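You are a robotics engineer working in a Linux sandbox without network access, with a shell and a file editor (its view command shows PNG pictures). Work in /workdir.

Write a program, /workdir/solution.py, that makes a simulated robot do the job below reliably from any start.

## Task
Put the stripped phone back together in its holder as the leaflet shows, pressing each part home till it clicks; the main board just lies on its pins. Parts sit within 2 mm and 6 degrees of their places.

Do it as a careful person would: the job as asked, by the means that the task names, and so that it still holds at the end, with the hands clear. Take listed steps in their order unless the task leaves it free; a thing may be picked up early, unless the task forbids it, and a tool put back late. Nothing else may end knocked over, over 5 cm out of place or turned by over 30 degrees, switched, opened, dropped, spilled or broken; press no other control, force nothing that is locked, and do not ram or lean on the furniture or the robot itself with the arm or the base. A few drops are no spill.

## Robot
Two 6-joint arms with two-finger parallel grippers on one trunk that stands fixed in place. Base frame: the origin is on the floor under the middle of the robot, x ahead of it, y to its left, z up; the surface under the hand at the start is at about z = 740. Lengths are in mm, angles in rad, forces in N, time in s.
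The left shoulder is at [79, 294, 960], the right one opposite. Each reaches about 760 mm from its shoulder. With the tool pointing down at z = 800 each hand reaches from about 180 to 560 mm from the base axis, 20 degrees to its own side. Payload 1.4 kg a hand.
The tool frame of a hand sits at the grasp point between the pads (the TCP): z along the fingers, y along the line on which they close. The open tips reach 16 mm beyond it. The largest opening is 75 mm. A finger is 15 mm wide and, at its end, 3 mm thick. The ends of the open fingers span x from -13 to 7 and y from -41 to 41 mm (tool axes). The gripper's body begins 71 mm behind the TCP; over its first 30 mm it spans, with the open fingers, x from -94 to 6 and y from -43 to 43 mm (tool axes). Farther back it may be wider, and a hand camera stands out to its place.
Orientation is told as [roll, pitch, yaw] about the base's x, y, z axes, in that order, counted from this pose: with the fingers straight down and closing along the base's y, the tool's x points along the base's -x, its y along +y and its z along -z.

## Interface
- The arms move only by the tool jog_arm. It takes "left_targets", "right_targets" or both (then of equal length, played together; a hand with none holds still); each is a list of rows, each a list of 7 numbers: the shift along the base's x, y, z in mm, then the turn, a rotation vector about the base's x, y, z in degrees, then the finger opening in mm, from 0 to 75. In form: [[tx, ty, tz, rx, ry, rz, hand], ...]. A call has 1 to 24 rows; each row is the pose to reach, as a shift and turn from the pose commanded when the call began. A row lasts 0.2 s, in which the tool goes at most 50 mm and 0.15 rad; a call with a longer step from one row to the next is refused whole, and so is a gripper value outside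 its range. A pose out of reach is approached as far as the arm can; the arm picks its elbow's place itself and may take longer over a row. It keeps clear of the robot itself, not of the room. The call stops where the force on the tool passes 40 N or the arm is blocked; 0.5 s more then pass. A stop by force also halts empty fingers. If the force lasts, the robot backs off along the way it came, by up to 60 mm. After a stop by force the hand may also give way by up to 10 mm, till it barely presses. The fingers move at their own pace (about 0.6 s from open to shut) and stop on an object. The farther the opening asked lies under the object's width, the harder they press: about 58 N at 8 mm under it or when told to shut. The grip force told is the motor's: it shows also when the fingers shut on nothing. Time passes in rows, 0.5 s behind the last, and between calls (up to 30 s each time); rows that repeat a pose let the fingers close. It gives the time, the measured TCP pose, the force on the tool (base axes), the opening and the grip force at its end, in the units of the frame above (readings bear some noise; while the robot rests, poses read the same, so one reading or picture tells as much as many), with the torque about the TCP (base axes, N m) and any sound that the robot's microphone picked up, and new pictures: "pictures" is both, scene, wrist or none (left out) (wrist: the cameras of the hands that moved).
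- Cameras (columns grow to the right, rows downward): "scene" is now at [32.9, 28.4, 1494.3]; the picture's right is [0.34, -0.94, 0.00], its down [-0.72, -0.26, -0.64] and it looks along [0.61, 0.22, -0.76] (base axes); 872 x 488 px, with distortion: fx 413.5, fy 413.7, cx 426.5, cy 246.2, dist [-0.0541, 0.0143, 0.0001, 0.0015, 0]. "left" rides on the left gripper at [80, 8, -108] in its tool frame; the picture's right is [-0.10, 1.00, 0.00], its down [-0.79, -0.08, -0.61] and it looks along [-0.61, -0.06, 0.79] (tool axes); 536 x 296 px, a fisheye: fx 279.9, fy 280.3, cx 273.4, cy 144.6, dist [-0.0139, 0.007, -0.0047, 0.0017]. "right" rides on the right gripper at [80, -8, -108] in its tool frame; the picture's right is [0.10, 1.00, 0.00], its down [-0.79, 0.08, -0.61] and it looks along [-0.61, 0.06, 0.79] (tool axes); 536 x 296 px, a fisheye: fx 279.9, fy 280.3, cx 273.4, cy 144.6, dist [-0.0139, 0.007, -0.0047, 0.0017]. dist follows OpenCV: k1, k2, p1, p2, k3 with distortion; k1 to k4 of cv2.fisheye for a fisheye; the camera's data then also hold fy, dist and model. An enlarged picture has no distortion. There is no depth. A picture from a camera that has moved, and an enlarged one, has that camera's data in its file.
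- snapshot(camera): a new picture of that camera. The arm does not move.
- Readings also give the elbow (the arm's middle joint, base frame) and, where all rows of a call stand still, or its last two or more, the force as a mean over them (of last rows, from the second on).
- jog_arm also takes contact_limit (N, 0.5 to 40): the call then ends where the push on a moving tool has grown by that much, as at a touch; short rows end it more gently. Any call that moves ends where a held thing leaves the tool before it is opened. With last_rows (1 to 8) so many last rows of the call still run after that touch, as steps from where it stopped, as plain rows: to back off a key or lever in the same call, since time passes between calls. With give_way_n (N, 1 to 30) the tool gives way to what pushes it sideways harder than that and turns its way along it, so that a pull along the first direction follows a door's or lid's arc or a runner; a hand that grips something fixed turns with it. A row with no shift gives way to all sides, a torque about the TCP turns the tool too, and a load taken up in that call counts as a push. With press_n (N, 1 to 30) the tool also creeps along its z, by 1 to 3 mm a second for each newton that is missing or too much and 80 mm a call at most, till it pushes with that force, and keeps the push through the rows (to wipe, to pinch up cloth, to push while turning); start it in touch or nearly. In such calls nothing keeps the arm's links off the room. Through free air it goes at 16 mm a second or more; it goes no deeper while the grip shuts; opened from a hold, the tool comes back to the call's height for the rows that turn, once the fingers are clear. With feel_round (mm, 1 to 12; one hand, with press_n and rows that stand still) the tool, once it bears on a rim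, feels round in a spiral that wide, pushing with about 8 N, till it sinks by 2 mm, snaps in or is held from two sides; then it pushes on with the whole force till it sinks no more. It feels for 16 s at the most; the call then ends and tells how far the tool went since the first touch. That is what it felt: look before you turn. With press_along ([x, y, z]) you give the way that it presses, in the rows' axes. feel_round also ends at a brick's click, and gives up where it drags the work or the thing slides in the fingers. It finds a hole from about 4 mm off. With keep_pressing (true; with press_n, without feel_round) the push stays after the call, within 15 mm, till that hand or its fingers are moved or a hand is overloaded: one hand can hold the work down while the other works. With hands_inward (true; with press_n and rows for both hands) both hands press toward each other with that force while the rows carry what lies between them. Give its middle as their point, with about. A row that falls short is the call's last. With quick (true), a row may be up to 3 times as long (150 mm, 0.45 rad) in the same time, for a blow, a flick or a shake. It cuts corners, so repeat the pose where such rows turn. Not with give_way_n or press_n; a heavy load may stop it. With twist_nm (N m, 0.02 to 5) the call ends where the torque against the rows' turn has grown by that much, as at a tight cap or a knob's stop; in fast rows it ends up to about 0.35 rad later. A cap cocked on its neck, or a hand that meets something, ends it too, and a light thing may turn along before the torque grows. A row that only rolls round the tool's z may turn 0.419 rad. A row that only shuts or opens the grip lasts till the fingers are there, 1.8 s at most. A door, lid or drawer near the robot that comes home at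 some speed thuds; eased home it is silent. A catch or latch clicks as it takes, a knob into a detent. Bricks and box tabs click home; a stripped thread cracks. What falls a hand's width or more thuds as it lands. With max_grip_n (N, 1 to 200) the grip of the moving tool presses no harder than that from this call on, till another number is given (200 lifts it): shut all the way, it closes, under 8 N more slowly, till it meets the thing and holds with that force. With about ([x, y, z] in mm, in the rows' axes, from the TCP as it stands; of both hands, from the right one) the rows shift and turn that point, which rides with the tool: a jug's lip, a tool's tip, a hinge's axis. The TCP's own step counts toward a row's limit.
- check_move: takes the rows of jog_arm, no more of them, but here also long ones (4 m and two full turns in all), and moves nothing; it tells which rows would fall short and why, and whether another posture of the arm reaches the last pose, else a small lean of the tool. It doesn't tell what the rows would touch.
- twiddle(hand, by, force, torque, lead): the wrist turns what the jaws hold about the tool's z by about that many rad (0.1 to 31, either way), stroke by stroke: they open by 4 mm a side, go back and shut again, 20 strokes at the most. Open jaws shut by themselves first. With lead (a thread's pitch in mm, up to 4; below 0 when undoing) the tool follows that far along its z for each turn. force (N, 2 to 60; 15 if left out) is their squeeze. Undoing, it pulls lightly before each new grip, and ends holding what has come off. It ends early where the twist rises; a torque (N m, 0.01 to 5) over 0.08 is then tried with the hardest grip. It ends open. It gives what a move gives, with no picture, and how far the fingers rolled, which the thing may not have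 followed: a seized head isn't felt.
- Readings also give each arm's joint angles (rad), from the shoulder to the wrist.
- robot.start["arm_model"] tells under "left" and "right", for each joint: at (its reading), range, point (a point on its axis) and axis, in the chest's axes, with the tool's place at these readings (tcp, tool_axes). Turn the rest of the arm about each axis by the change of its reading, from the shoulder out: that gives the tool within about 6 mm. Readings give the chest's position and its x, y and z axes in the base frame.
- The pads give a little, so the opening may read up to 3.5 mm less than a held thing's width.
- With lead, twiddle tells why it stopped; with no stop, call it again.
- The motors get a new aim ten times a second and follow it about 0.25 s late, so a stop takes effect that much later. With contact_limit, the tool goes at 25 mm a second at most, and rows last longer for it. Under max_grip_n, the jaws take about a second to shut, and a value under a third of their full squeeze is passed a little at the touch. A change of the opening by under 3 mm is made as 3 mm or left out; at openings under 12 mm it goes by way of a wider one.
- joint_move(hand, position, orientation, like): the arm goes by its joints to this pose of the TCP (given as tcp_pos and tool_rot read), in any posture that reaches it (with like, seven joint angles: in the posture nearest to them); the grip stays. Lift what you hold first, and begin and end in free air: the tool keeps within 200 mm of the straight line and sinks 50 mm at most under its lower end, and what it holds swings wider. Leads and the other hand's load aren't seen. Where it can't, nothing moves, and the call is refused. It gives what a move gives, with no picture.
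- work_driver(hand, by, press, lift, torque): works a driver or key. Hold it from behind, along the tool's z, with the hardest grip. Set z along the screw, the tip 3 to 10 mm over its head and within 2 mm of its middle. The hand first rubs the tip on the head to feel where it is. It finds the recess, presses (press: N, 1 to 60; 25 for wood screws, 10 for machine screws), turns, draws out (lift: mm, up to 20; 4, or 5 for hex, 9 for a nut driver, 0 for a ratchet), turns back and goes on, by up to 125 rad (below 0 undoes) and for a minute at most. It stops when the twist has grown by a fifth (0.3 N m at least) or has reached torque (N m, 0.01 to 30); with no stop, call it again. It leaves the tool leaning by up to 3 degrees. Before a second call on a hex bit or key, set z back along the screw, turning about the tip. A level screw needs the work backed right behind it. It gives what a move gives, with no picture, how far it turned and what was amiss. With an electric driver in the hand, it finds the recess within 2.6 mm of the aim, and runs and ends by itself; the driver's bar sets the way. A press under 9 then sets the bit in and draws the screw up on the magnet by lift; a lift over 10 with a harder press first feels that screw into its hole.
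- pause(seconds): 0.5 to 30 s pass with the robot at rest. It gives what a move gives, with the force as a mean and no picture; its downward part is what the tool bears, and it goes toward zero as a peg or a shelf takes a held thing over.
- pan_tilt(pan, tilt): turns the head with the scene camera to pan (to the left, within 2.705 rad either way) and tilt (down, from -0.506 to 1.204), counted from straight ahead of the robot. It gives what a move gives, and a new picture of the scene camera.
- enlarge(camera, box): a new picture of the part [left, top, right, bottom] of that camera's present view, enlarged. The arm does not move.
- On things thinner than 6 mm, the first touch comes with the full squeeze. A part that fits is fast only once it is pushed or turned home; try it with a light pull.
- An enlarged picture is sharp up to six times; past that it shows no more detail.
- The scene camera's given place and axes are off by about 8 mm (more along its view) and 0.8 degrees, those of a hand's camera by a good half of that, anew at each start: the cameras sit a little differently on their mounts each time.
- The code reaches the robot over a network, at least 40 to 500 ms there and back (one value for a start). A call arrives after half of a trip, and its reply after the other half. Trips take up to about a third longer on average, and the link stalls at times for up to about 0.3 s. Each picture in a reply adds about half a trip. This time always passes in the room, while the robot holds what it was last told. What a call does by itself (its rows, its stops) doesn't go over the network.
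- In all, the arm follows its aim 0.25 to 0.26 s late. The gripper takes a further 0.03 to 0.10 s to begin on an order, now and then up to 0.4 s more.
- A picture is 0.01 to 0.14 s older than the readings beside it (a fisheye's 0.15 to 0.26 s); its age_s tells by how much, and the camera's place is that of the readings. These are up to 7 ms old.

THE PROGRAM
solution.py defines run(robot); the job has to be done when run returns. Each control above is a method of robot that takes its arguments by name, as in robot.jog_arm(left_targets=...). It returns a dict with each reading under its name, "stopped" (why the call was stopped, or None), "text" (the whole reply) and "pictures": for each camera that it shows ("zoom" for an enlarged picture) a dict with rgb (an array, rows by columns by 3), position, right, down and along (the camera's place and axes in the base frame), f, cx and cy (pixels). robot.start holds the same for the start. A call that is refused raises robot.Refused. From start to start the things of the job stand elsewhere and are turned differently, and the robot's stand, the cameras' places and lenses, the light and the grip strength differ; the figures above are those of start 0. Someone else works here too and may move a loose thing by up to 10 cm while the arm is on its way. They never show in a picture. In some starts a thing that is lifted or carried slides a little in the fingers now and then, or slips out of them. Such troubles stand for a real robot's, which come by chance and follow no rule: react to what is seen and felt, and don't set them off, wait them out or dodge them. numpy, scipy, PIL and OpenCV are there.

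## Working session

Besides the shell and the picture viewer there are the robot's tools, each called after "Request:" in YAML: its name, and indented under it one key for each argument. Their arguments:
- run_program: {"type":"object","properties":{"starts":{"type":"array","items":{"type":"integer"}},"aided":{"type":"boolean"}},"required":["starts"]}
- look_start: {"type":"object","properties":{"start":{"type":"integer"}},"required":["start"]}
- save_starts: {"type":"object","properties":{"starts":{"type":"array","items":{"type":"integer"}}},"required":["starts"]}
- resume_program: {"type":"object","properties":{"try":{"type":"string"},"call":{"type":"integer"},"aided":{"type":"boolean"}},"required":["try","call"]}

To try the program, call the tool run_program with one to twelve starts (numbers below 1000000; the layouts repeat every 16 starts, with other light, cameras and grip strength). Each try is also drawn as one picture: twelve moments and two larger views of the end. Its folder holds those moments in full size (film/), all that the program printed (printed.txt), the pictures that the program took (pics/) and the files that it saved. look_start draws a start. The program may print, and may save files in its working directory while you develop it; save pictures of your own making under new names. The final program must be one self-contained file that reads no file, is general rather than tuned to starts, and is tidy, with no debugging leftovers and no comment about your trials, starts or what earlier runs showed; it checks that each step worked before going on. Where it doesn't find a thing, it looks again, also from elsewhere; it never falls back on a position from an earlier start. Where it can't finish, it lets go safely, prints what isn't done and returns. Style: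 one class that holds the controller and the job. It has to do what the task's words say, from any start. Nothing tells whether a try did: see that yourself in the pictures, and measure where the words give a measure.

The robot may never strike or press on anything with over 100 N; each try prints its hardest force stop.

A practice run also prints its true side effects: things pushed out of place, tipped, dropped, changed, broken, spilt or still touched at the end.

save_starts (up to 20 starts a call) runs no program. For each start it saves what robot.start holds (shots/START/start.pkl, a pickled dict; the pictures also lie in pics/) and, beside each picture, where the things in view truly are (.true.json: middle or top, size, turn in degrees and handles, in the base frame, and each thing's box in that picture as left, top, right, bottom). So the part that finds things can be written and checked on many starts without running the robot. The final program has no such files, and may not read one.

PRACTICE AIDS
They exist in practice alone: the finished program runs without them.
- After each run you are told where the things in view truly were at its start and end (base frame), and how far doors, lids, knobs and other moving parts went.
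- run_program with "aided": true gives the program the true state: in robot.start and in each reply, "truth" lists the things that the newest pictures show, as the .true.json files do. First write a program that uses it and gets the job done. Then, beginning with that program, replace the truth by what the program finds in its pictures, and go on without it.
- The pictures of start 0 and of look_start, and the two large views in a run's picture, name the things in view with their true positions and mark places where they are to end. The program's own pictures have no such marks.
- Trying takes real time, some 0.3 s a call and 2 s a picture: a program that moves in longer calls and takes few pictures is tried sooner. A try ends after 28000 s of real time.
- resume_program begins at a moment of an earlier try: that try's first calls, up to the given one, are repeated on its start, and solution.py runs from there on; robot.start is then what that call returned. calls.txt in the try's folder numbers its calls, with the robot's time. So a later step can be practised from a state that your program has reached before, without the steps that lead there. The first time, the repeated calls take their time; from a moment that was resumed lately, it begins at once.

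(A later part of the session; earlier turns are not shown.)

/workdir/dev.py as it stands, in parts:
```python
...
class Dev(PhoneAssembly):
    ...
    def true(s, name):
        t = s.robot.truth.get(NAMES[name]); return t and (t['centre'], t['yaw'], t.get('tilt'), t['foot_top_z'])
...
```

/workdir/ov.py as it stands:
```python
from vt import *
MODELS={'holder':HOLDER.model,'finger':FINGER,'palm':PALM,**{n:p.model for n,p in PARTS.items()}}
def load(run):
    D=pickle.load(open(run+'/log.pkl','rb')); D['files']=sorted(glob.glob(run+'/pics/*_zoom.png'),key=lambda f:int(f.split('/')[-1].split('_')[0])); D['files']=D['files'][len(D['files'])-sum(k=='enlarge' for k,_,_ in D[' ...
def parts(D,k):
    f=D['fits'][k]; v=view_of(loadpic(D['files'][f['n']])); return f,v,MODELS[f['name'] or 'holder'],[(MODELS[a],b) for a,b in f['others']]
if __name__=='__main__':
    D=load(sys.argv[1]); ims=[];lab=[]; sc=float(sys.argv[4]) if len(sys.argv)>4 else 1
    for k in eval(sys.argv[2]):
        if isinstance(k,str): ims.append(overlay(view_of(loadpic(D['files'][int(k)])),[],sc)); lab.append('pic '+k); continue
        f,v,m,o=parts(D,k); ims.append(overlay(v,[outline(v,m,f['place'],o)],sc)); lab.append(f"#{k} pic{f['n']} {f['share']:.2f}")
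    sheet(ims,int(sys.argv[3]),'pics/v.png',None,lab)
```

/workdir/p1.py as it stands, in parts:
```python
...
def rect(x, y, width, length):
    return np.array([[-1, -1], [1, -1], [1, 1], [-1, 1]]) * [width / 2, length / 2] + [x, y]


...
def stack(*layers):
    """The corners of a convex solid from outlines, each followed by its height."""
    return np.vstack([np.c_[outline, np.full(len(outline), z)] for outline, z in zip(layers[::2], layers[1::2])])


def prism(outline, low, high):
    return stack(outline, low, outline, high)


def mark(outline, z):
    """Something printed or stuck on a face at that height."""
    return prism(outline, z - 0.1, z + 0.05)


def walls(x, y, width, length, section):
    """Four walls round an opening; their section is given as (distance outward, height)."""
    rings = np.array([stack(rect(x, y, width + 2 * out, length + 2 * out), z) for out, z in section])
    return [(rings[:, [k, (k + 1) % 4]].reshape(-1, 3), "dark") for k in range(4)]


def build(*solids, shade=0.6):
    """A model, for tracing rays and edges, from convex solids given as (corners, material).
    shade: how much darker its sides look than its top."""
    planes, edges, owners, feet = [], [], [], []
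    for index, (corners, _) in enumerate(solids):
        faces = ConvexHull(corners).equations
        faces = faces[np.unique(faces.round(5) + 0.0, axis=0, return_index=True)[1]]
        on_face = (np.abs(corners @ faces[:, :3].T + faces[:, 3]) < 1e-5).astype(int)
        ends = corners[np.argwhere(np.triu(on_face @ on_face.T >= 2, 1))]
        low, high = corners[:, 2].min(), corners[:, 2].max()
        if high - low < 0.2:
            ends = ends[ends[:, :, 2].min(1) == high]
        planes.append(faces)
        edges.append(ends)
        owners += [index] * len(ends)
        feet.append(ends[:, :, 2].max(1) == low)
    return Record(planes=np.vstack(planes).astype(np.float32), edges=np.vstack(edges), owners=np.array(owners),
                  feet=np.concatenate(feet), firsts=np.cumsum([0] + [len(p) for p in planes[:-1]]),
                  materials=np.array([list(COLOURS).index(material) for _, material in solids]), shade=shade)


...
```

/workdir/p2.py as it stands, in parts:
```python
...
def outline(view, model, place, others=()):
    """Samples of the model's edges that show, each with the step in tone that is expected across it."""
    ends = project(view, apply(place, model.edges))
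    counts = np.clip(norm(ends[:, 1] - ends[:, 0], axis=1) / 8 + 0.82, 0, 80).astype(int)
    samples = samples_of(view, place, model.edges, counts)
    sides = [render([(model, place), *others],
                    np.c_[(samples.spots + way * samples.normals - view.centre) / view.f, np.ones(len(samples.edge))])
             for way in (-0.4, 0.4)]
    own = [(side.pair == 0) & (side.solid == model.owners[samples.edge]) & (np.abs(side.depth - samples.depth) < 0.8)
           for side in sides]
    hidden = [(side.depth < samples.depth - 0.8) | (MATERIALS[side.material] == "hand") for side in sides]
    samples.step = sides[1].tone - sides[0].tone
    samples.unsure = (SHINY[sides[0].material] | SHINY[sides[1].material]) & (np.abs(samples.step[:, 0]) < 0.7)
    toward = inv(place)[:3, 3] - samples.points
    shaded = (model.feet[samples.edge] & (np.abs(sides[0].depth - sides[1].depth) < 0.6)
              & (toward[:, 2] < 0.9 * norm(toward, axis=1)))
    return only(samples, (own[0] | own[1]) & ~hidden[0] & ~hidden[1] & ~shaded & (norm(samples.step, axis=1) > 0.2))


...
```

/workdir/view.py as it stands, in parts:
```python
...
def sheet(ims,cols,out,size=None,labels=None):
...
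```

View /workdir/pics/v.png

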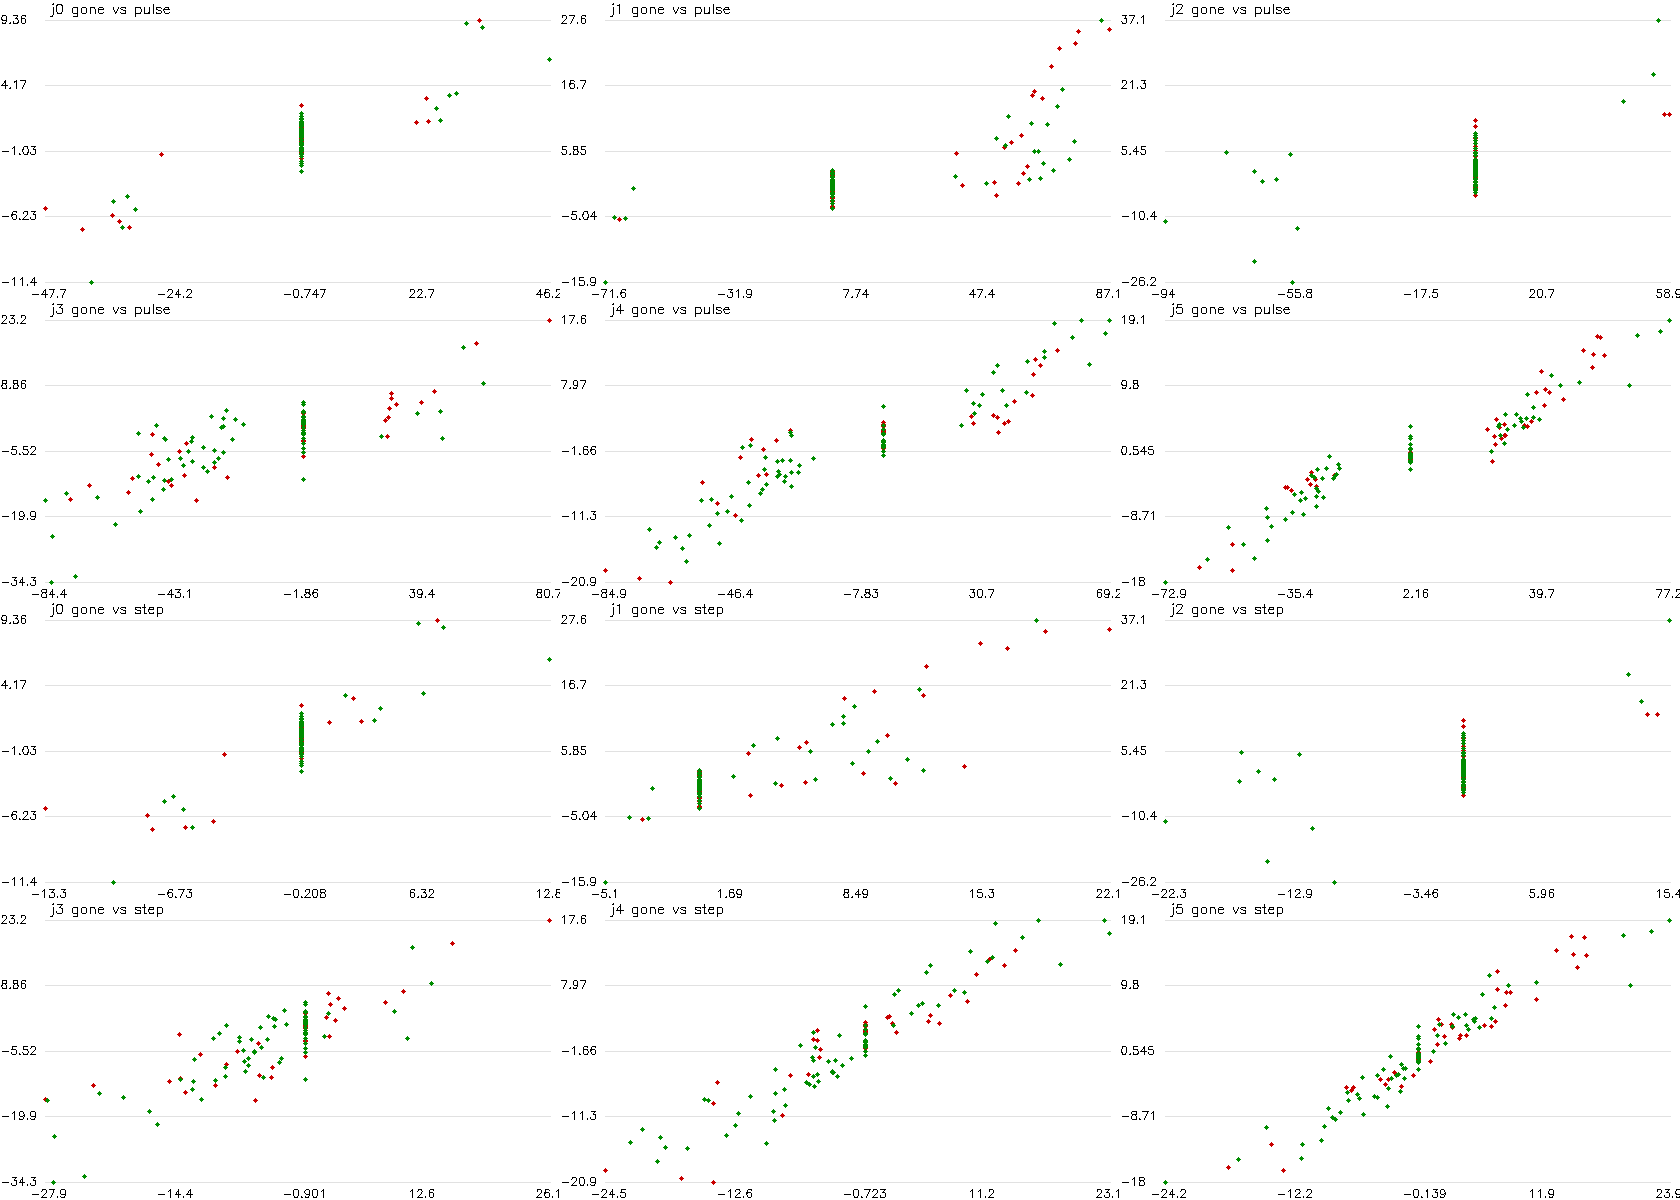

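```bash
cd /workdir && python3 - <<'E'
from ov import *
D=load('runs/018_start0'); D2=load('runs/015_start0'); D3=load('runs/016_start0')
def g(f,gam=.55,sc=1.6):
    a=cv2.imread(f)[...,::-1]; return cv2.resize((255*(a/255.)**gam).astype(np.uint8),None,fx=sc,fy=sc,interpolation=cv2.INTER_CUBIC)
sheet([g(D['files'][18])[:450],g(D['files'][20])[:450],g(D2['files'][6])[:450],g(D2['files'][8])[:450],g(D3['files'][16])[200:650],g(D['files'][17])[:450]],2,'pics/v.png')
E
python3 - <<'E'
import json,glob
for t in json.load(open(glob.glob('/workdir/shots/0/pics/*scene.true.json')[0])): print(t) if isinstance(t,dict) else print(t)
E
```

```text
time_s
things
```

View /workdir/pics/v.png

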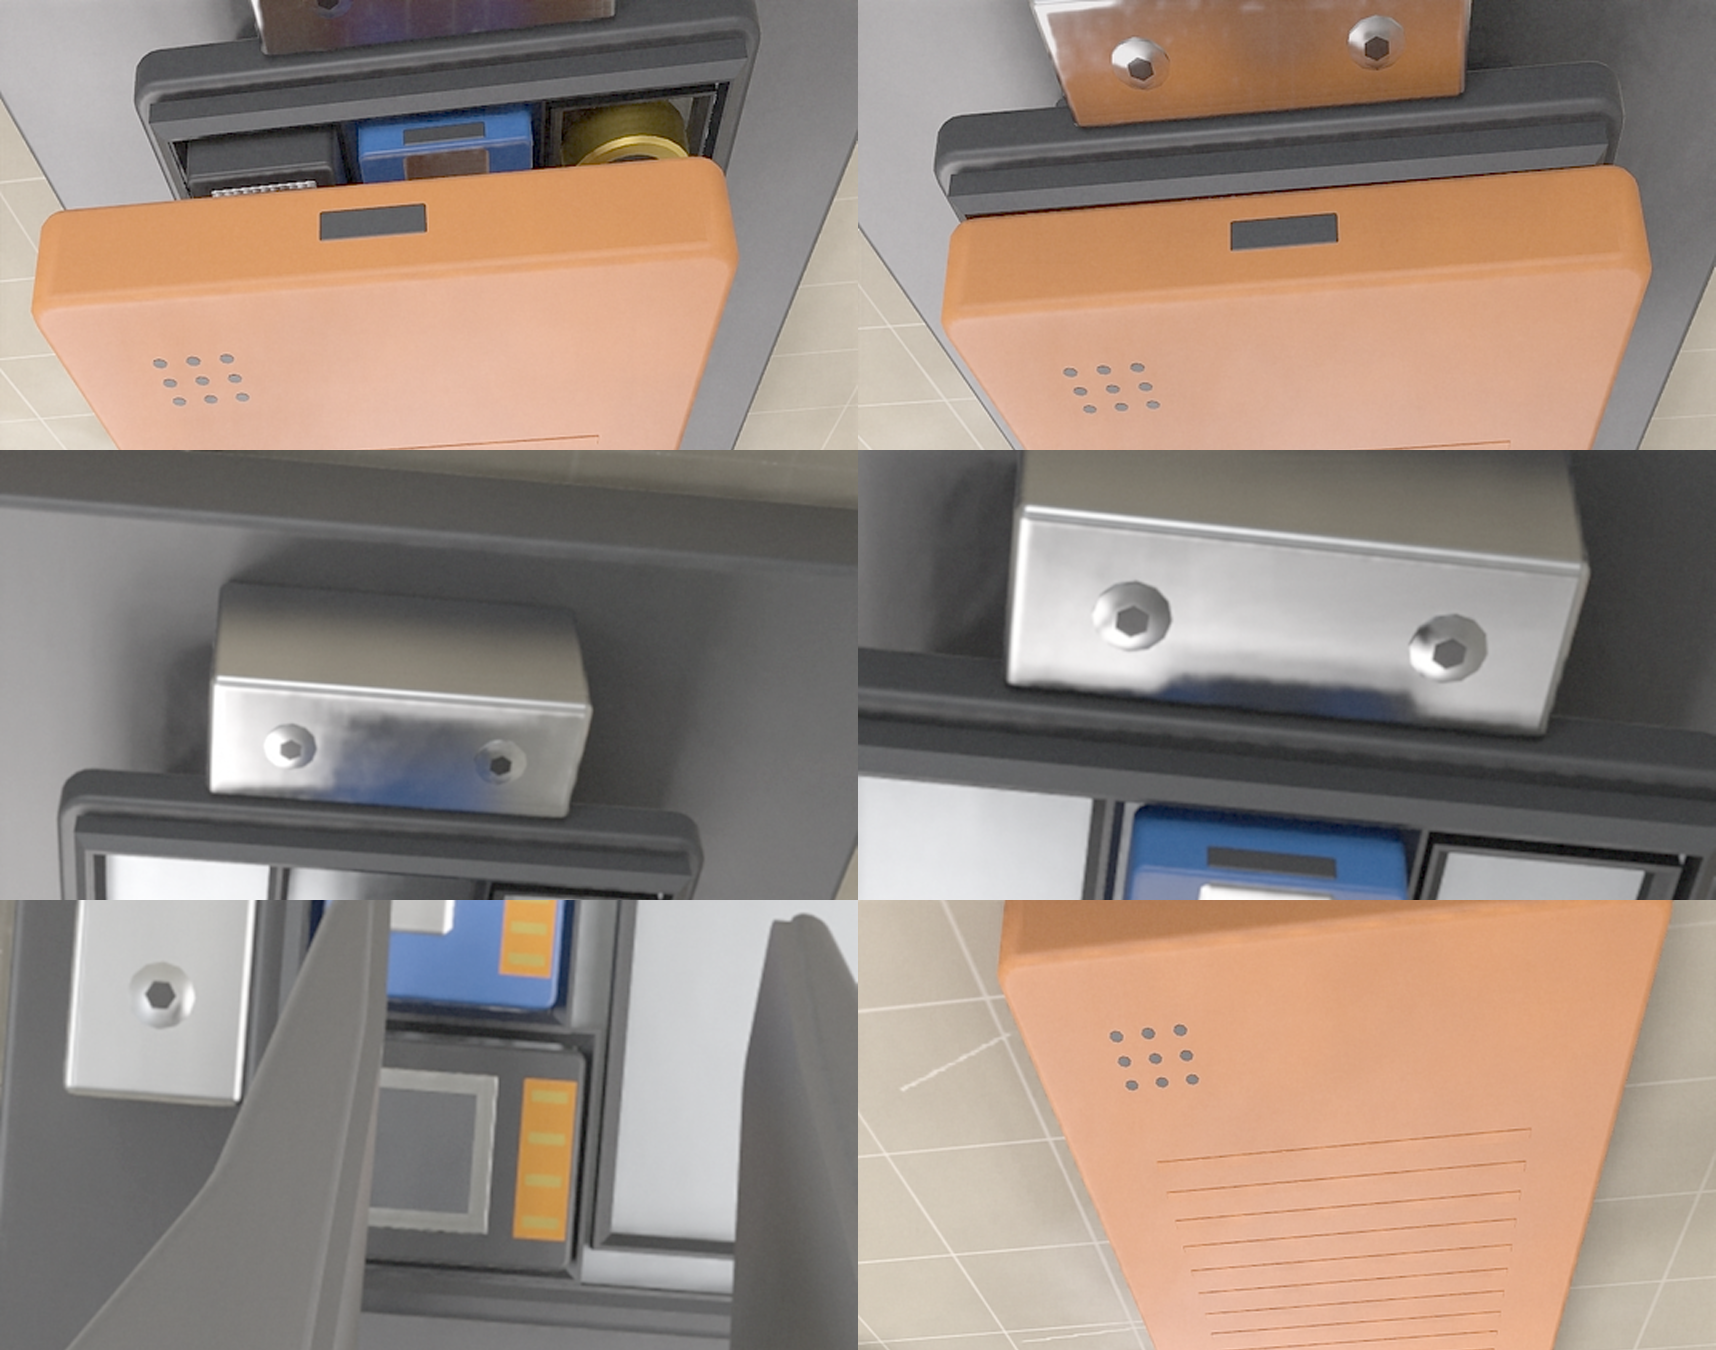

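```bash
cd /workdir && python3 - <<'E'
s=open('p1.py').read()
s=s.replace('''def mark(outline, z):
    """Something printed or stuck on a face at that height."""
    return prism(outline, z - 0.1, z + 0.05)
''','''def mark(outline, z):
    """Something printed or stuck on a face at that height."""
    return prism(outline, z - 0.1, z + 0.05)


def pebble(x, y, width, length, low, high, radius):
    """A box with rounded edges."""
    turns = np.pi + (np.arange(4)[:, None] * 2 + np.arange(3)).ravel() * np.pi / 4
    core = np.repeat(rect(x, y, width - 2 * radius, length - 2 * radius), 3, axis=0)
    return np.vstack([stack(core + max(radius * np.cos(angle), 0.02) * np.c_[np.cos(turns), np.sin(turns)],
                            z + way * radius * (np.sin(angle) - 1))
                      for z, way in ((low, -1), (high, 1)) for angle in np.radians([0, 45, 90])])
''')
s=s.replace("feet.append(ends[:, :, 2].max(1) == low)","feet.append((ends[:, :, 2].max(1) == low) & (high - low > 1))")
open('p1.py','w').write(s)
s=open('p2.py').read()
s=s.replace("(own[0] | own[1]) & ~hidden[0]","(own[0] != own[1]) & ~hidden[0]")
open('p2.py','w').write(s)
E
python3 - <<'E'
import pickle,json,glob
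o=pickle.load(open('/workdir/obs.pkl','rb')); print(len(o),[(a[0],a[1],round(a[4],2)) for a in o][:80])
o=pickle.load(open('/workdir/obs5.pkl','rb')); print(len(o),[(a[0],round(a[4],2)) for a in o], o[0][1].keys(), len(o[0][2]))
for t in json.load(open(glob.glob('/workdir/shots/0/pics/*scene.true.json')[0]))['things']: print(t)
E
```

```text
85 [('motor', 'runs/009_start0/pics/020_zoom.png', np.float64(1.0)), ('main board', 'runs/009_start0/pics/022_zoom.png', np.float64(0.95)), ('back cover', 'runs/009_start0/pics/025_zoom.png', np.float64(0.98)), ('shield', 'runs/009_start0/pics/027_zoom.png', np.float64(1.0)), ('motor', 'runs/009_start0/pics/031_zoom.png', np.float64(0.9)), ('main board', 'runs/009_start0/pics/033_zoom.png', np.float64(0.91)), ('back cover', 'runs/009_start0/pics/036_zoom.png', np.float64(0.99)), ('camera', 'runs/009_start0/pics/038_zoom.png', np.float64(0.9)), ('shield', 'runs/009_start0/pics/040_zoom.png', np.float64(0.83)), ('loudspeaker', 'runs/009_start0/pics/057_zoom.png', np.float64(0.88)), ('charging port', 'runs/009_start0/pics/059_zoom.png', np.float64(0.98)), ('battery', 'runs/009_start0/pics/062_zoom.png', np.float64(1.0)), ('frame', 'runs/009_start0/pics/064_zoom.png', np.float64(0.9)), ('loudspeaker', 'runs/009_start0/pics/068_zoom.png', np.float64(0.92)), ('charging port', 'runs/009_start0/pics/070_zoom.png', np.float64(0.91)), ('earpiece', 'runs/009_start0/pics/073_zoom.png', np.float64(0.95)), ('battery', 'runs/009_start0/pics/075_zoom.png', np.float64(0.94)), ('motor', 'runs/009_start1/pics/021_zoom.png', np.float64(0.95)), ('main board', 'runs/009_start1/pics/023_zoom.png', np.float64(0.93)), ('back cover', 'runs/009_start1/pics/026_zoom.png', np.float64(0.97)), ('shield', 'runs/009_start1/pics/028_zoom.png', np.float64(0.98)), ('motor',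 'runs/009_start1/pics/032_zoom.png', np.float64(0.98)), ('main board', 'runs/009_start1/pics/035_zoom.png', np.float64(0.92)), ('back cover', 'runs/009_start1/pics/037_zoom.png', np.float64(0.94)), ('camera', 'runs/009_start1/pics/040_zoom.png', np.float64(0.84)), ('shield', 'runs/009_start1/pics/042_zoom.png', np.float64(0.77)), ('loudspeaker', 'runs/009_start1/pics/059_zoom.png', np.float64(0.79)), ('charging port', 'runs/009_start1/pics/061_zoom.png', np.float64(0.9)), ('battery', 'runs/009_start1/pics/064_zoom.png', np.float64(0.88)), ('frame', 'runs/009_start1/pics/066_zoom.png', np.float64(0.94)), ('loudspeaker', 'runs/009_start1/pics/070_zoom.png', np.float64(0.92)), ('charging port', 'runs/009_start1/pics/073_zoom.png', np.float64(0.87)), ('earpiece', 'runs/009_start1/pics/075_zoom.png', np.float64(0.96)), ('battery', 'runs/009_start1/pics/078_zoom.png', np.float64(0.89)), ('motor', 'runs/009_start2/pics/021_zoom.png', np.float64(1.0)), ('main board', 'runs/009_start2/pics/023_zoom.png', np.float64(0.97)), ('back cover', 'runs/009_start2/pics/026_zoom.png', np.float64(0.99)), ('shield', 'runs/009_start2/pics/028_zoom.png', np.float64(1.0)), ('motor', 'runs/009_start2/pics/032_zoom.png', np.float64(0.94)), ('main board', 'runs/009_start2/pics/035_zoom.png', np.float64(0.87)), ('back cover', 'runs/009_start2/pics/037_zoom.png', np.float64(0.99)), ('camera', 'runs/009_start2/pics/040_zoom.png', np.float64(0.81)), ('shield', 'runs/009_start2/pics/042_zoom.png', np.float64(0.91)), ('loudspeaker', 'runs/009_start2/pics/059_zoom.png', np.float64(0.87)), ('charging port', 'runs/009_start2/pics/062_zoom.png', np.float64(0.85)), ('battery', 'runs/009_start2/pics/064_zoom.png', np.float64(1.0)), ('frame', 'runs/009_start2/pics/067_zoom.png', np.float64(0.93)), ('loudspeaker',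 'runs/009_start2/pics/071_zoom.png', np.float64(0.86)), ('charging port', 'runs/009_start2/pics/074_zoom.png', np.float64(0.95)), ('earpiece', 'runs/009_start2/pics/076_zoom.png', np.float64(0.84)), ('battery', 'runs/009_start2/pics/079_zoom.png', np.float64(0.87)), ('motor', 'runs/009_start3/pics/020_zoom.png', np.float64(1.0)), ('main board', 'runs/009_start3/pics/022_zoom.png', np.float64(1.0)), ('back cover', 'runs/009_start3/pics/025_zoom.png', np.float64(0.98)), ('shield', 'runs/009_start3/pics/027_zoom.png', np.float64(1.0)), ('motor', 'runs/009_start3/pics/031_zoom.png', np.float64(0.94)), ('main board', 'runs/009_start3/pics/033_zoom.png', np.float64(0.93)), ('back cover', 'runs/009_start3/pics/036_zoom.png', np.float64(0.95)), ('camera', 'runs/009_start3/pics/038_zoom.png', np.float64(0.93)), ('shield', 'runs/009_start3/pics/040_zoom.png', np.float64(0.89)), ('loudspeaker', 'runs/009_start3/pics/057_zoom.png', np.float64(0.89)), ('charging port', 'runs/009_start3/pics/059_zoom.png', np.float64(0.93)), ('battery', 'runs/009_start3/pics/061_zoom.png', np.float64(1.0)), ('frame', 'runs/009_start3/pics/064_zoom.png', np.float64(0.91)), ('loudspeaker', 'runs/009_start3/pics/068_zoom.png', np.float64(0.91)), ('charging port', 'runs/009_start3/pics/070_zoom.png', np.float64(0.91)), ('earpiece', 'runs/009_start3/pics/073_zoom.png', np.float64(0.89)), ('battery', 'runs/009_start3/pics/075_zoom.png', np.float64(0.98)), ('motor', 'runs/009_start4/pics/020_zoom.png', np.float64(1.0)), ('main board', 'runs/009_start4/pics/022_zoom.png', np.float64(0.94)), ('back cover', 'runs/009_start4/pics/025_zoom.png', np.float64(0.99)), ('shield', 'runs/009_start4/pics/027_zoom.png', np.float64(1.0)), ('motor', 'runs/009_start4/pics/031_zoom.png', np.float64(0.96)), ('main board', 'runs/009_start4/pics/033_zoom.png',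 np.float64(0.84)), ('back cover', 'runs/009_start4/pics/036_zoom.png', np.float64(0.96)), ('camera', 'runs/009_start4/pics/039_zoom.png', np.float64(0.76)), ('shield', 'runs/009_start4/pics/041_zoom.png', np.float64(0.82)), ('loudspeaker', 'runs/009_start4/pics/058_zoom.png', np.float64(0.89)), ('charging port', 'runs/009_start4/pics/060_zoom.png', np.float64(0.91)), ('battery', 'runs/009_start4/pics/063_zoom.png', np.float64(1.0))]
17 [('loudspeaker', np.float64(0.89)), ('charging port', np.float64(0.96)), ('earpiece', np.float64(0.85)), ('battery', np.float64(1.0)), ('battery', np.float64(1.0)), ('battery', np.float64(1.0)), ('loudspeaker', np.float64(0.77)), ('earpiece', np.float64(0.97)), ('motor', np.float64(0.99)), ('shield', np.float64(0.96)), ('camera', np.float64(0.93)), ('back cover', np.float64(0.79)), ('motor', np.float64(0.91)), ('shield', np.float64(0.88)), ('camera', np.float64(0.9)), ('back cover', np.float64(0.82)), ('back cover', np.float64(0.89))] dict_keys(['position', 'right', 'down', 'along', 'f', 'cx', 'cy', 'age_s', 'rgb']) 2
{'name': 'main board', 'centre': [464.0, 155.0, 756.0], 'size': [48.0, 22.0, 4.0], 'yaw': -80.0, 'tilt': 0, 'foot_top_z': [754.0, 758.0], 'box': [427, 298, 451, 311]}
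{'name': 'processor shield', 'centre': [535.0, 80.0, 756.0], 'size': [30.0, 18.0, 4.0], 'yaw': -58.0, 'tilt': 0, 'foot_top_z': [754.0, 758.0], 'box': [476, 283, 493, 294]}
{'name': 'camera unit', 'centre': [595.0, 80.0, 758.0], 'size': [18.0, 16.0, 8.0], 'yaw': -108.0, 'tilt': 0, 'foot_top_z': [754.0, 762.0], 'box': [487, 263, 498, 272]}
{'name': 'earpiece unit', 'centre': [600.0, -130.0, 757.0], 'size': [20.0, 11.0, 6.0], 'yaw': -78.0, 'tilt': 0, 'foot_top_z': [754.0, 760.0], 'box': [583, 291, 594, 298]}
{'name': 'charging port unit', 'centre': [540.0, -133.0, 757.0], 'size': [16.0, 15.0, 6.0], 'yaw': -160.0, 'tilt': 0, 'foot_top_z': [754.0, 760.0], 'box': [581, 315, 590, 323]}
{'name': 'loudspeaker unit', 'centre': [480.0, -130.0, 757.0], 'size': [14.0, 17.0, 6.0], 'yaw': -65.0, 'tilt': 0, 'foot_top_z': [754.0, 760.0], 'box': [575, 338, 585, 349]}
{'name': 'vibration motor', 'centre': [475.0, 80.0, 757.0], 'size': [12.0, 12.0, 6.0], 'yaw': -90.0, 'tilt': 0, 'foot_top_z': [754.0, 760.0], 'box': [473, 308, 479, 314]}
{'name': 'slim battery', 'centre': [560.0, -210.0, 757.0], 'size': [44.0, 52.0, 7.0], 'yaw': -106.0, 'tilt': 0, 'foot_top_z': [754.0, 761.0], 'box': [610, 307, 641, 339]}
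{'name': 'back cover', 'centre': [578.0, 165.0, 751.0], 'size': [58.0, 128.0, 10.0], 'yaw': -90.0, 'tilt': 0, 'foot_top_z': [746.0, 756.0], 'box': [431, 238, 474, 290]}
{'name': 'clamped phone frame', 'centre': [530.0, -25.0, 765.0], 'size': [100.0, 164.0, 38.0], 'yaw': -90.0, 'tilt': 0, 'foot_top_z': [746.0, 784.0], 'box': [499, 268, 564, 350]}
{'name': 'beige job board', 'centre': [530.0, -25.0, 748.0], 'size': [520.0, 240.0, 17.0], 'yaw': -90.0, 'tilt': 0, 'foot_top_z': [740.0, 757.0], 'box': [395, 236, 662, 410]}
```

```bash
cd /workdir && ls && cat p1.py
```

```text
an4.py
an4b.py
an5.py
an6.py
cal1.py
cal2.py
dev.py
devlib.py
e1.py
e2.py
e3.py
e4.py
e5.py
fg.py
fg2.py
fm.py
fm0.pkl
fm1.pkl
fm2.pkl
fm2.py
fm3.pkl
fm3.py
fm4.py
fm5.pkl
fm5.py
geo.py
id1.pkl
id1.py
id2.py
id3.py
kin.py
mk.sh
mount.pkl
obs.pkl
obs5.pkl
ov.py
p1.py
p2.py
p3.py
p4.py
p4_old.py
pg.py
pics
plot.py
pm0.py
reach.py
runs
shots
solution.py
start0
t1.py
t2.py
t3.py
t4.py
t5.py
view.py
vt.py
vt1.py
vt2.py
vt3.py
vt4.py
x1.py
x2.py
"""Put the stripped phone back together in its holder.

All poses are 4 x 4 matrices in the phone's own axes: the origin in the middle of its floor, X across
it, Y toward its camera end, Z up. Lengths are in mm, angles in rad, forces in N.
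"""
import itertools
from types import SimpleNamespace as Record

import cv2
import numpy as np
from numpy.linalg import inv, norm, solve
from scipy.spatial import ConvexHull
from scipy.spatial.transform import Rotation


# ---------------------------------------------------------------------------------------- geometry

def pose(x=0.0, y=0.0, z=0.0, yaw=0.0):
    return motion([x, y, z, 0, 0, yaw])


def motion(twist):
    """The pose that a shift and a rotation vector describe."""
    matrix = np.eye(4)
    matrix[:3, :3] = cv2.Rodrigues(np.array(twist[3:], float))[0]
    matrix[:3, 3] = twist[:3]
    return matrix


def twist_of(matrix):
    return np.r_[matrix[:3, 3], Rotation.from_matrix(matrix[:3, :3]).as_rotvec()]


def axes_at(axes, place):
    matrix = np.eye(4)
    matrix[:3, :3] = np.transpose(axes)
    matrix[:3, 3] = place
    return matrix


def apply(matrix, points):
    return np.asarray(points) @ matrix[:3, :3].T + matrix[:3, 3]


def yaw_of(matrix):
    return np.arctan2(matrix[1, 0], matrix[0, 0])


def tilt_of(matrix):
    return np.arccos(np.clip(matrix[2, 2], -1, 1))


def slopes(function, size, step=1e-3):
    """The value of a function at zero, and its Jacobian there."""
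    value = function(np.zeros(size))
    return value, np.array([(function(d) - value) / step for d in step * np.eye(size)]).T


def variances(*deviations):
    return np.diag(np.square(deviations))


def carried(spread, matrix):
    """The covariance of a twist about the axes of a pose, told in the axes in which that pose is given."""
    slope = slopes(lambda twist: twist_of(matrix @ motion(twist) @ inv(matrix)), 6, 1e-6)[1]
    return slope @ spread @ slope.T


def ramp(start, end, steps):
    return [start + (end - start) * k / steps for k in range(1, steps + 1)]


def rect(x, y, width, length):
    return np.array([[-1, -1], [1, -1], [1, 1], [-1, 1]]) * [width / 2, length / 2] + [x, y]


def disc(x, y, radius, sides=20):
    angles = np.arange(sides) * 2 * np.pi / sides
    return np.c_[np.cos(angles), np.sin(angles)] * radius * (1 + 3.3 / sides ** 2) + [x, y]


def stack(*layers):
    """The corners of a convex solid from outlines, each followed by its height."""
    return np.vstack([np.c_[outline, np.full(len(outline), z)] for outline, z in zip(layers[::2], layers[1::2])])


def prism(outline, low, high):
    return stack(outline, low, outline, high)


def mark(outline, z):
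    """Something printed or stuck on a face at that height."""
    return prism(outline, z - 0.1, z + 0.05)


def pebble(x, y, width, length, low, high, radius):
    """A box with rounded edges."""
    turns = np.pi + (np.arange(4)[:, None] * 2 + np.arange(3)).ravel() * np.pi / 4
    core = np.repeat(rect(x, y, width - 2 * radius, length - 2 * radius), 3, axis=0)
    return np.vstack([stack(core + max(radius * np.cos(angle), 0.02) * np.c_[np.cos(turns), np.sin(turns)],
                            z + way * radius * (np.sin(angle) - 1))
                      for z, way in ((low, -1), (high, 1)) for angle in np.radians([0, 45, 90])])


def walls(x, y, width, length, section):
    """Four walls round an opening; their section is given as (distance outward, height)."""
    rings = np.array([stack(rect(x, y, width + 2 * out, length + 2 * out), z) for out, z in section])
    return [(rings[:, [k, (k + 1) % 4]].reshape(-1, 3), "dark") for k in range(4)]


def build(*solids, shade=0.6):
    """A model, for tracing rays and edges, from convex solids given as (corners, material).
    shade: how much darker its sides look than its top."""
    planes, edges, owners, feet = [], [], [], []
    for index, (corners, _) in enumerate(solids):
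        faces = ConvexHull(corners).equations
        faces = faces[np.unique(faces.round(5) + 0.0, axis=0, return_index=True)[1]]
        on_face = (np.abs(corners @ faces[:, :3].T + faces[:, 3]) < 1e-5).astype(int)
        ends = corners[np.argwhere(np.triu(on_face @ on_face.T >= 2, 1))]
        low, high = corners[:, 2].min(), corners[:, 2].max()
        if high - low < 0.2:
            ends = ends[ends[:, :, 2].min(1) == high]
        planes.append(faces)
        edges.append(ends)
        owners += [index] * len(ends)
        feet.append((ends[:, :, 2].max(1) == low) & (high - low > 1))
    return Record(planes=np.vstack(planes).astype(np.float32), edges=np.vstack(edges), owners=np.array(owners),
                  feet=np.concatenate(feet), firsts=np.cumsum([0] + [len(p) for p in planes[:-1]]),
                  materials=np.array([list(COLOURS).index(material) for _, material in solids]), shade=shade)


def trace(model, origins, rays):
    """How far along each ray the model is met, which of its solids, and how level the face is there."""
    toward = rays.astype(np.float32) @ model.planes[:, :3].T
    toward[np.abs(toward) < 1e-9] = 1e-9
    reach = -(origins.astype(np.float32) @ model.planes[:, :3].T + model.planes[:, 3]) / toward
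    enter = np.maximum.reduceat(np.where(toward < 0, reach, -1e9), model.firsts, axis=1)
    leave = np.minimum.reduceat(np.where(toward > 0, reach, 1e9), model.firsts, axis=1)
    enter[(enter > leave) | (enter < 0)] = 1e6
    depth = enter.min(1)
    level = model.planes[np.abs(reach - depth[:, None]).argmin(1), 2] if model.shade else np.ones(len(rays))
    return depth, enter.argmin(1), level


def gap(model, points):
    """About how far the nearest of the points is outside the model."""
    beyond = points @ model.planes[:, :3].T + model.planes[:, 3]
    return np.maximum.reduceat(beyond, model.firsts, axis=1).min()


def tones(rgb):
    """Brightness and two hues on a logarithmic scale, so that their steps hardly depend on the light."""
    mix = np.array([[1 / 3, 1 / 3, 1 / 3], [2, 0, -2], [-2, 4, -2]], np.float32)
    return np.log(np.maximum(rgb, 0) + 15, dtype=np.float32) @ mix.T


def pixels(image, points):
    points = points.astype(np.float32)
    return cv2.remap(image, points[..., 0], points[..., 1], cv2.INTER_CUBIC, borderMode=cv2.BORDER_REPLICATE)


# ------------------------------------------------------------------------------ the phone, the hand

COLOURS = dict(mat=(150, 137, 112), metal=(170, 170, 168), steel=(170, 170, 168), dark=(55, 55, 57),
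               grey=(85, 85, 88), white=(215, 212, 205), strip=(210, 125, 45), pink=(210, 140, 160),
               blue=(45, 80, 165), green=(25, 95, 60), gold=(175, 135, 45), yellow=(220, 180, 60),
               orange=(200, 100, 50), hand=(55, 55, 55))
MATERIALS = np.array(list(COLOURS))
TONES = tones(np.array(list(COLOURS.values())))
SHINY = np.isin(MATERIALS, ["metal", "steel"])

MAT = -30.5
STAND = MAT + 8
WALL = [(0, 0), (0, 1.8), (0.9, 2.9), (1.15, 2.9), (1.15, 0)]


def part(size, seat, solids, grip=3.0, mouth=2.5, turns=1):
    """size: of the body; seat: its foot's place in the phone; grip: how far the fingertips reach below its top;
    mouth: how far over the seat it finds its guides; turns: how many ways round it fits (0: any)."""
    return Record(size=np.array(size, float), seat=pose(*seat), model=build(*solids), grip=grip, mouth=mouth, turns=turns)


PARTS = {
    "camera": part((18, 16, 6), (-15, 51.35, 0), [
        (prism(rect(0, 0, 18, 16), 0, 6), "metal"), (prism(disc(0, 2, 5.1), 6, 7.5), "dark"),
        (mark(disc(0, 2, 2.35), 7.5), "blue"), (mark(rect(0, -6.1, 12.2, 3.2), 6), "strip")]),
    "earpiece": part((20, 11, 6), (13, 53.85, 0), [
        (prism(rect(0, 0, 20, 11), 0, 6), "white"), (mark(rect(0, 2.2, 14, 3.5), 6), "dark"),
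        (mark(rect(0, -3.5, 12.2, 3.2), 6), "strip")]),
    "charging port": part((16, 15, 6), (0, -52, 0), [
        (prism(rect(0, 0, 16, 15), 0, 6), "blue"), (prism(rect(0, -3.3, 8, 7.4), 6, 6.3), "metal"),
        (mark(rect(0, 5.4, 12.2, 3.2), 6), "strip")]),
    "loudspeaker": part((14, 17, 6), (17.5, -51, 0), [
        (prism(rect(0, 0, 14, 17), 0, 6), "dark"), (mark(rect(0, -1.75, 10, 9.5), 6), "white"),
        (mark(rect(0, -1.75, 7.6, 7.1), 6.05), "grey"), (mark(rect(0, 6.4, 10.2, 3.2), 6), "strip")]),
    "motor": part((12, 12, 6), (-17.5, -52, 0), [
        (prism(disc(0, 0, 6), 0, 6), "gold"), (mark(disc(0, 0, 4.2), 6), "dark")], turns=0),
    "main board": part((48, 22, 1.6), (0, 28.5, 2.4), [
        (prism(rect(0, 0, 48, 22), 0, 1.6), "green"),
        (stack(rect(0, 0, 27, 15), 1.6, rect(0, 0, 27, 15), 3, rect(0, 0, 25, 13), 4), "dark"),
        (mark(rect(-20, -4, 6, 10), 1.6), "white"), (mark(disc(-20, 6, 1.9, 12), 1.6), "grey"),
        (mark(disc(20, -3, 1.9, 12), 1.6), "grey")], grip=2.6, mouth=4.2),
    "shield": part((30, 18, 4), (0, 28.5, 4), [(prism(rect(0, 0, 30, 18), 0, 4), "metal")], grip=2.8, mouth=2, turns=2),
    "battery": part((44, 52, 7), (0, -12.85, 0), [
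        (prism(rect(0, 0, 44, 52), 0, 7), "dark"), (mark(rect(0, 19, 42, 3.2), 7), "yellow"),
        (mark(rect(0, 23.4, 20.2, 3.2), 7), "strip"), (mark(rect(-6.3, -19, 21, 6.2), 7), "white")], grip=3.5),
    "back cover": part((58, 128, 10), (0, 0, 0), [
        (stack(rect(0, 0, 58, 128), 0, rect(0, 0, 58, 128), 8.5, rect(0, 0, 55, 125), 10), "orange"),
        (mark(disc(-15, 53, 7), 10), "dark"), (mark(disc(-2, 53, 2, 12), 10), "white")], grip=6.5),
}

HOLDER = Record(size=np.array([100.0, 164, 0]), turns=1, model=build(
    (prism(rect(0, 0, 100, 164), MAT, -18), "dark"),
    (prism(rect(0, 0, 58, 128), -6, -0.05), "dark"),
    (prism(rect(0, 0, 52, 124), -6, 0), "metal"),
    *[(prism(rect(0, y, 31.5, 11.9), -18, -1.8), "metal") for y in (-70.25, 70.25)],
    *walls(0, 0, 52, 124, [(0, 0), (0, 2.8), (1, 2.8), (2, 0.8), (2, 0)]),
    *[wall for name in ("camera", "earpiece", "charging port", "loudspeaker", "motor", "battery")
      for wall in walls(*PARTS[name].seat[:2, 3], *PARTS[name].size[:2] + 0.6, WALL)],
    *[(mark(rect(x, y, width, 3.25), 0), "strip") for x, y, width in [
        (-15, 45.8, 14.2), (13, 50.8, 16.2), (0, 10.8, 20.2), (0, -46.9, 12.2), (17.5, -44.9, 10.2)]],
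    (prism(rect(0, 28.5, 12, 12), 0, 2.2), "pink"),
    *[(prism(rect(x, 29.1, 6.9, 18.6), 0, 2.4), "steel") for x in (-20.6, 20.6)],
    *[(stack(disc(x, y, 1.3, 8), 2.4, disc(x, y, 1.3, 8), 5.4, disc(x, y, 0.4, 8), 7.6), "steel")
      for x, y in ((-20, 34.5), (20, 25.5))], shade=0))

# The finger on the tool's +y side, from its pad's plane: its solids, and the stretches of its outline that the
# hand's camera sees, each with a number of points.
FINGER = build(
    (np.array([[6.5, 0, 16.2], [-5.2, 0, 16.2], [6.5, 3.2, 16.2], [-5.2, 3.2, 16.2],
               [6.5, 0, -12], [-31, 0, -12], [6.5, 8, -12], [-31, 8, -12]]), "hand"),
    (np.array([[6.5, 0, -12], [-31, 0, -12], [6.5, 8, -12], [-31, 8, -12],
               [6.5, 0, -71], [-86, 0, -71], [6.5, 38, -71], [-86, 38, -71]]), "hand"))
FINGER_OUTLINE = [((5.74, 6.8, -6), (5.79, 3.08, 14.99), 14), ((6.31, 2.28, 15.23), (6.46, 1.31, 15.32), 3),
                  ((6.38, 0.1, 16.05), (-3, 0.06, 16.2), 10), ((-6, 0.04, 15.15), (-22, 0.18, -2.45), 12),
                  ((-22, 0.36, -2.23), (-40, 1.51, -22.49), 8)]
PALM = build((prism(rect(-44, 0, 100, 86), -110, -71), "hand"))
PAD = np.array([(x, 0, z) for x in np.arange(6.4, -24, -0.5) for z in np.arange(16.1, 0, -0.5)
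                if x > -4.7 - 0.91 * (16.1 - z)])
FINGER_POINTS = np.vstack([np.linspace(a, b, 12) for a, b in FINGER.edges])
WRIST_POINTS = np.array([*itertools.product((-94, 6), (-43, 43), (-71, -101)),
                         *itertools.product((60, 100), (-28, 0, 28), (-92, -135))])
MIRROR = np.diag([1.0, -1, 1, 1])
DOWN = axes_at([[0, -1, 0], [-1, 0, 0], [0, 0, -1]], [0, 0, 0])


def hand_scene(tool, opening):
    finger = pose(y=opening / 2)
    return [(FINGER, tool @ finger), (FINGER, tool @ MIRROR @ finger), (PALM, tool)]


def hand_points(opening):
    finger = FINGER_POINTS + [0, opening / 2, 0]
    return np.vstack([finger, finger * [1, -1, 1], WRIST_POINTS])


def fingers_at(place, turn, lean, depth):
    """The tool's pose with its pads that deep below a place, turned about the vertical and leaning forward."""
    tool = pose(yaw=turn) @ motion([0, 0, 0, lean, 0, 0]) @ DOWN
    pad = apply(tool, PAD)
    lowest = pad[:, 2].min()
    tool[:3, 3] = -np.r_[pad[pad[:, 2] <= lowest + depth, :2].mean(0), lowest + depth]
    return pose(*place) @ tool
```

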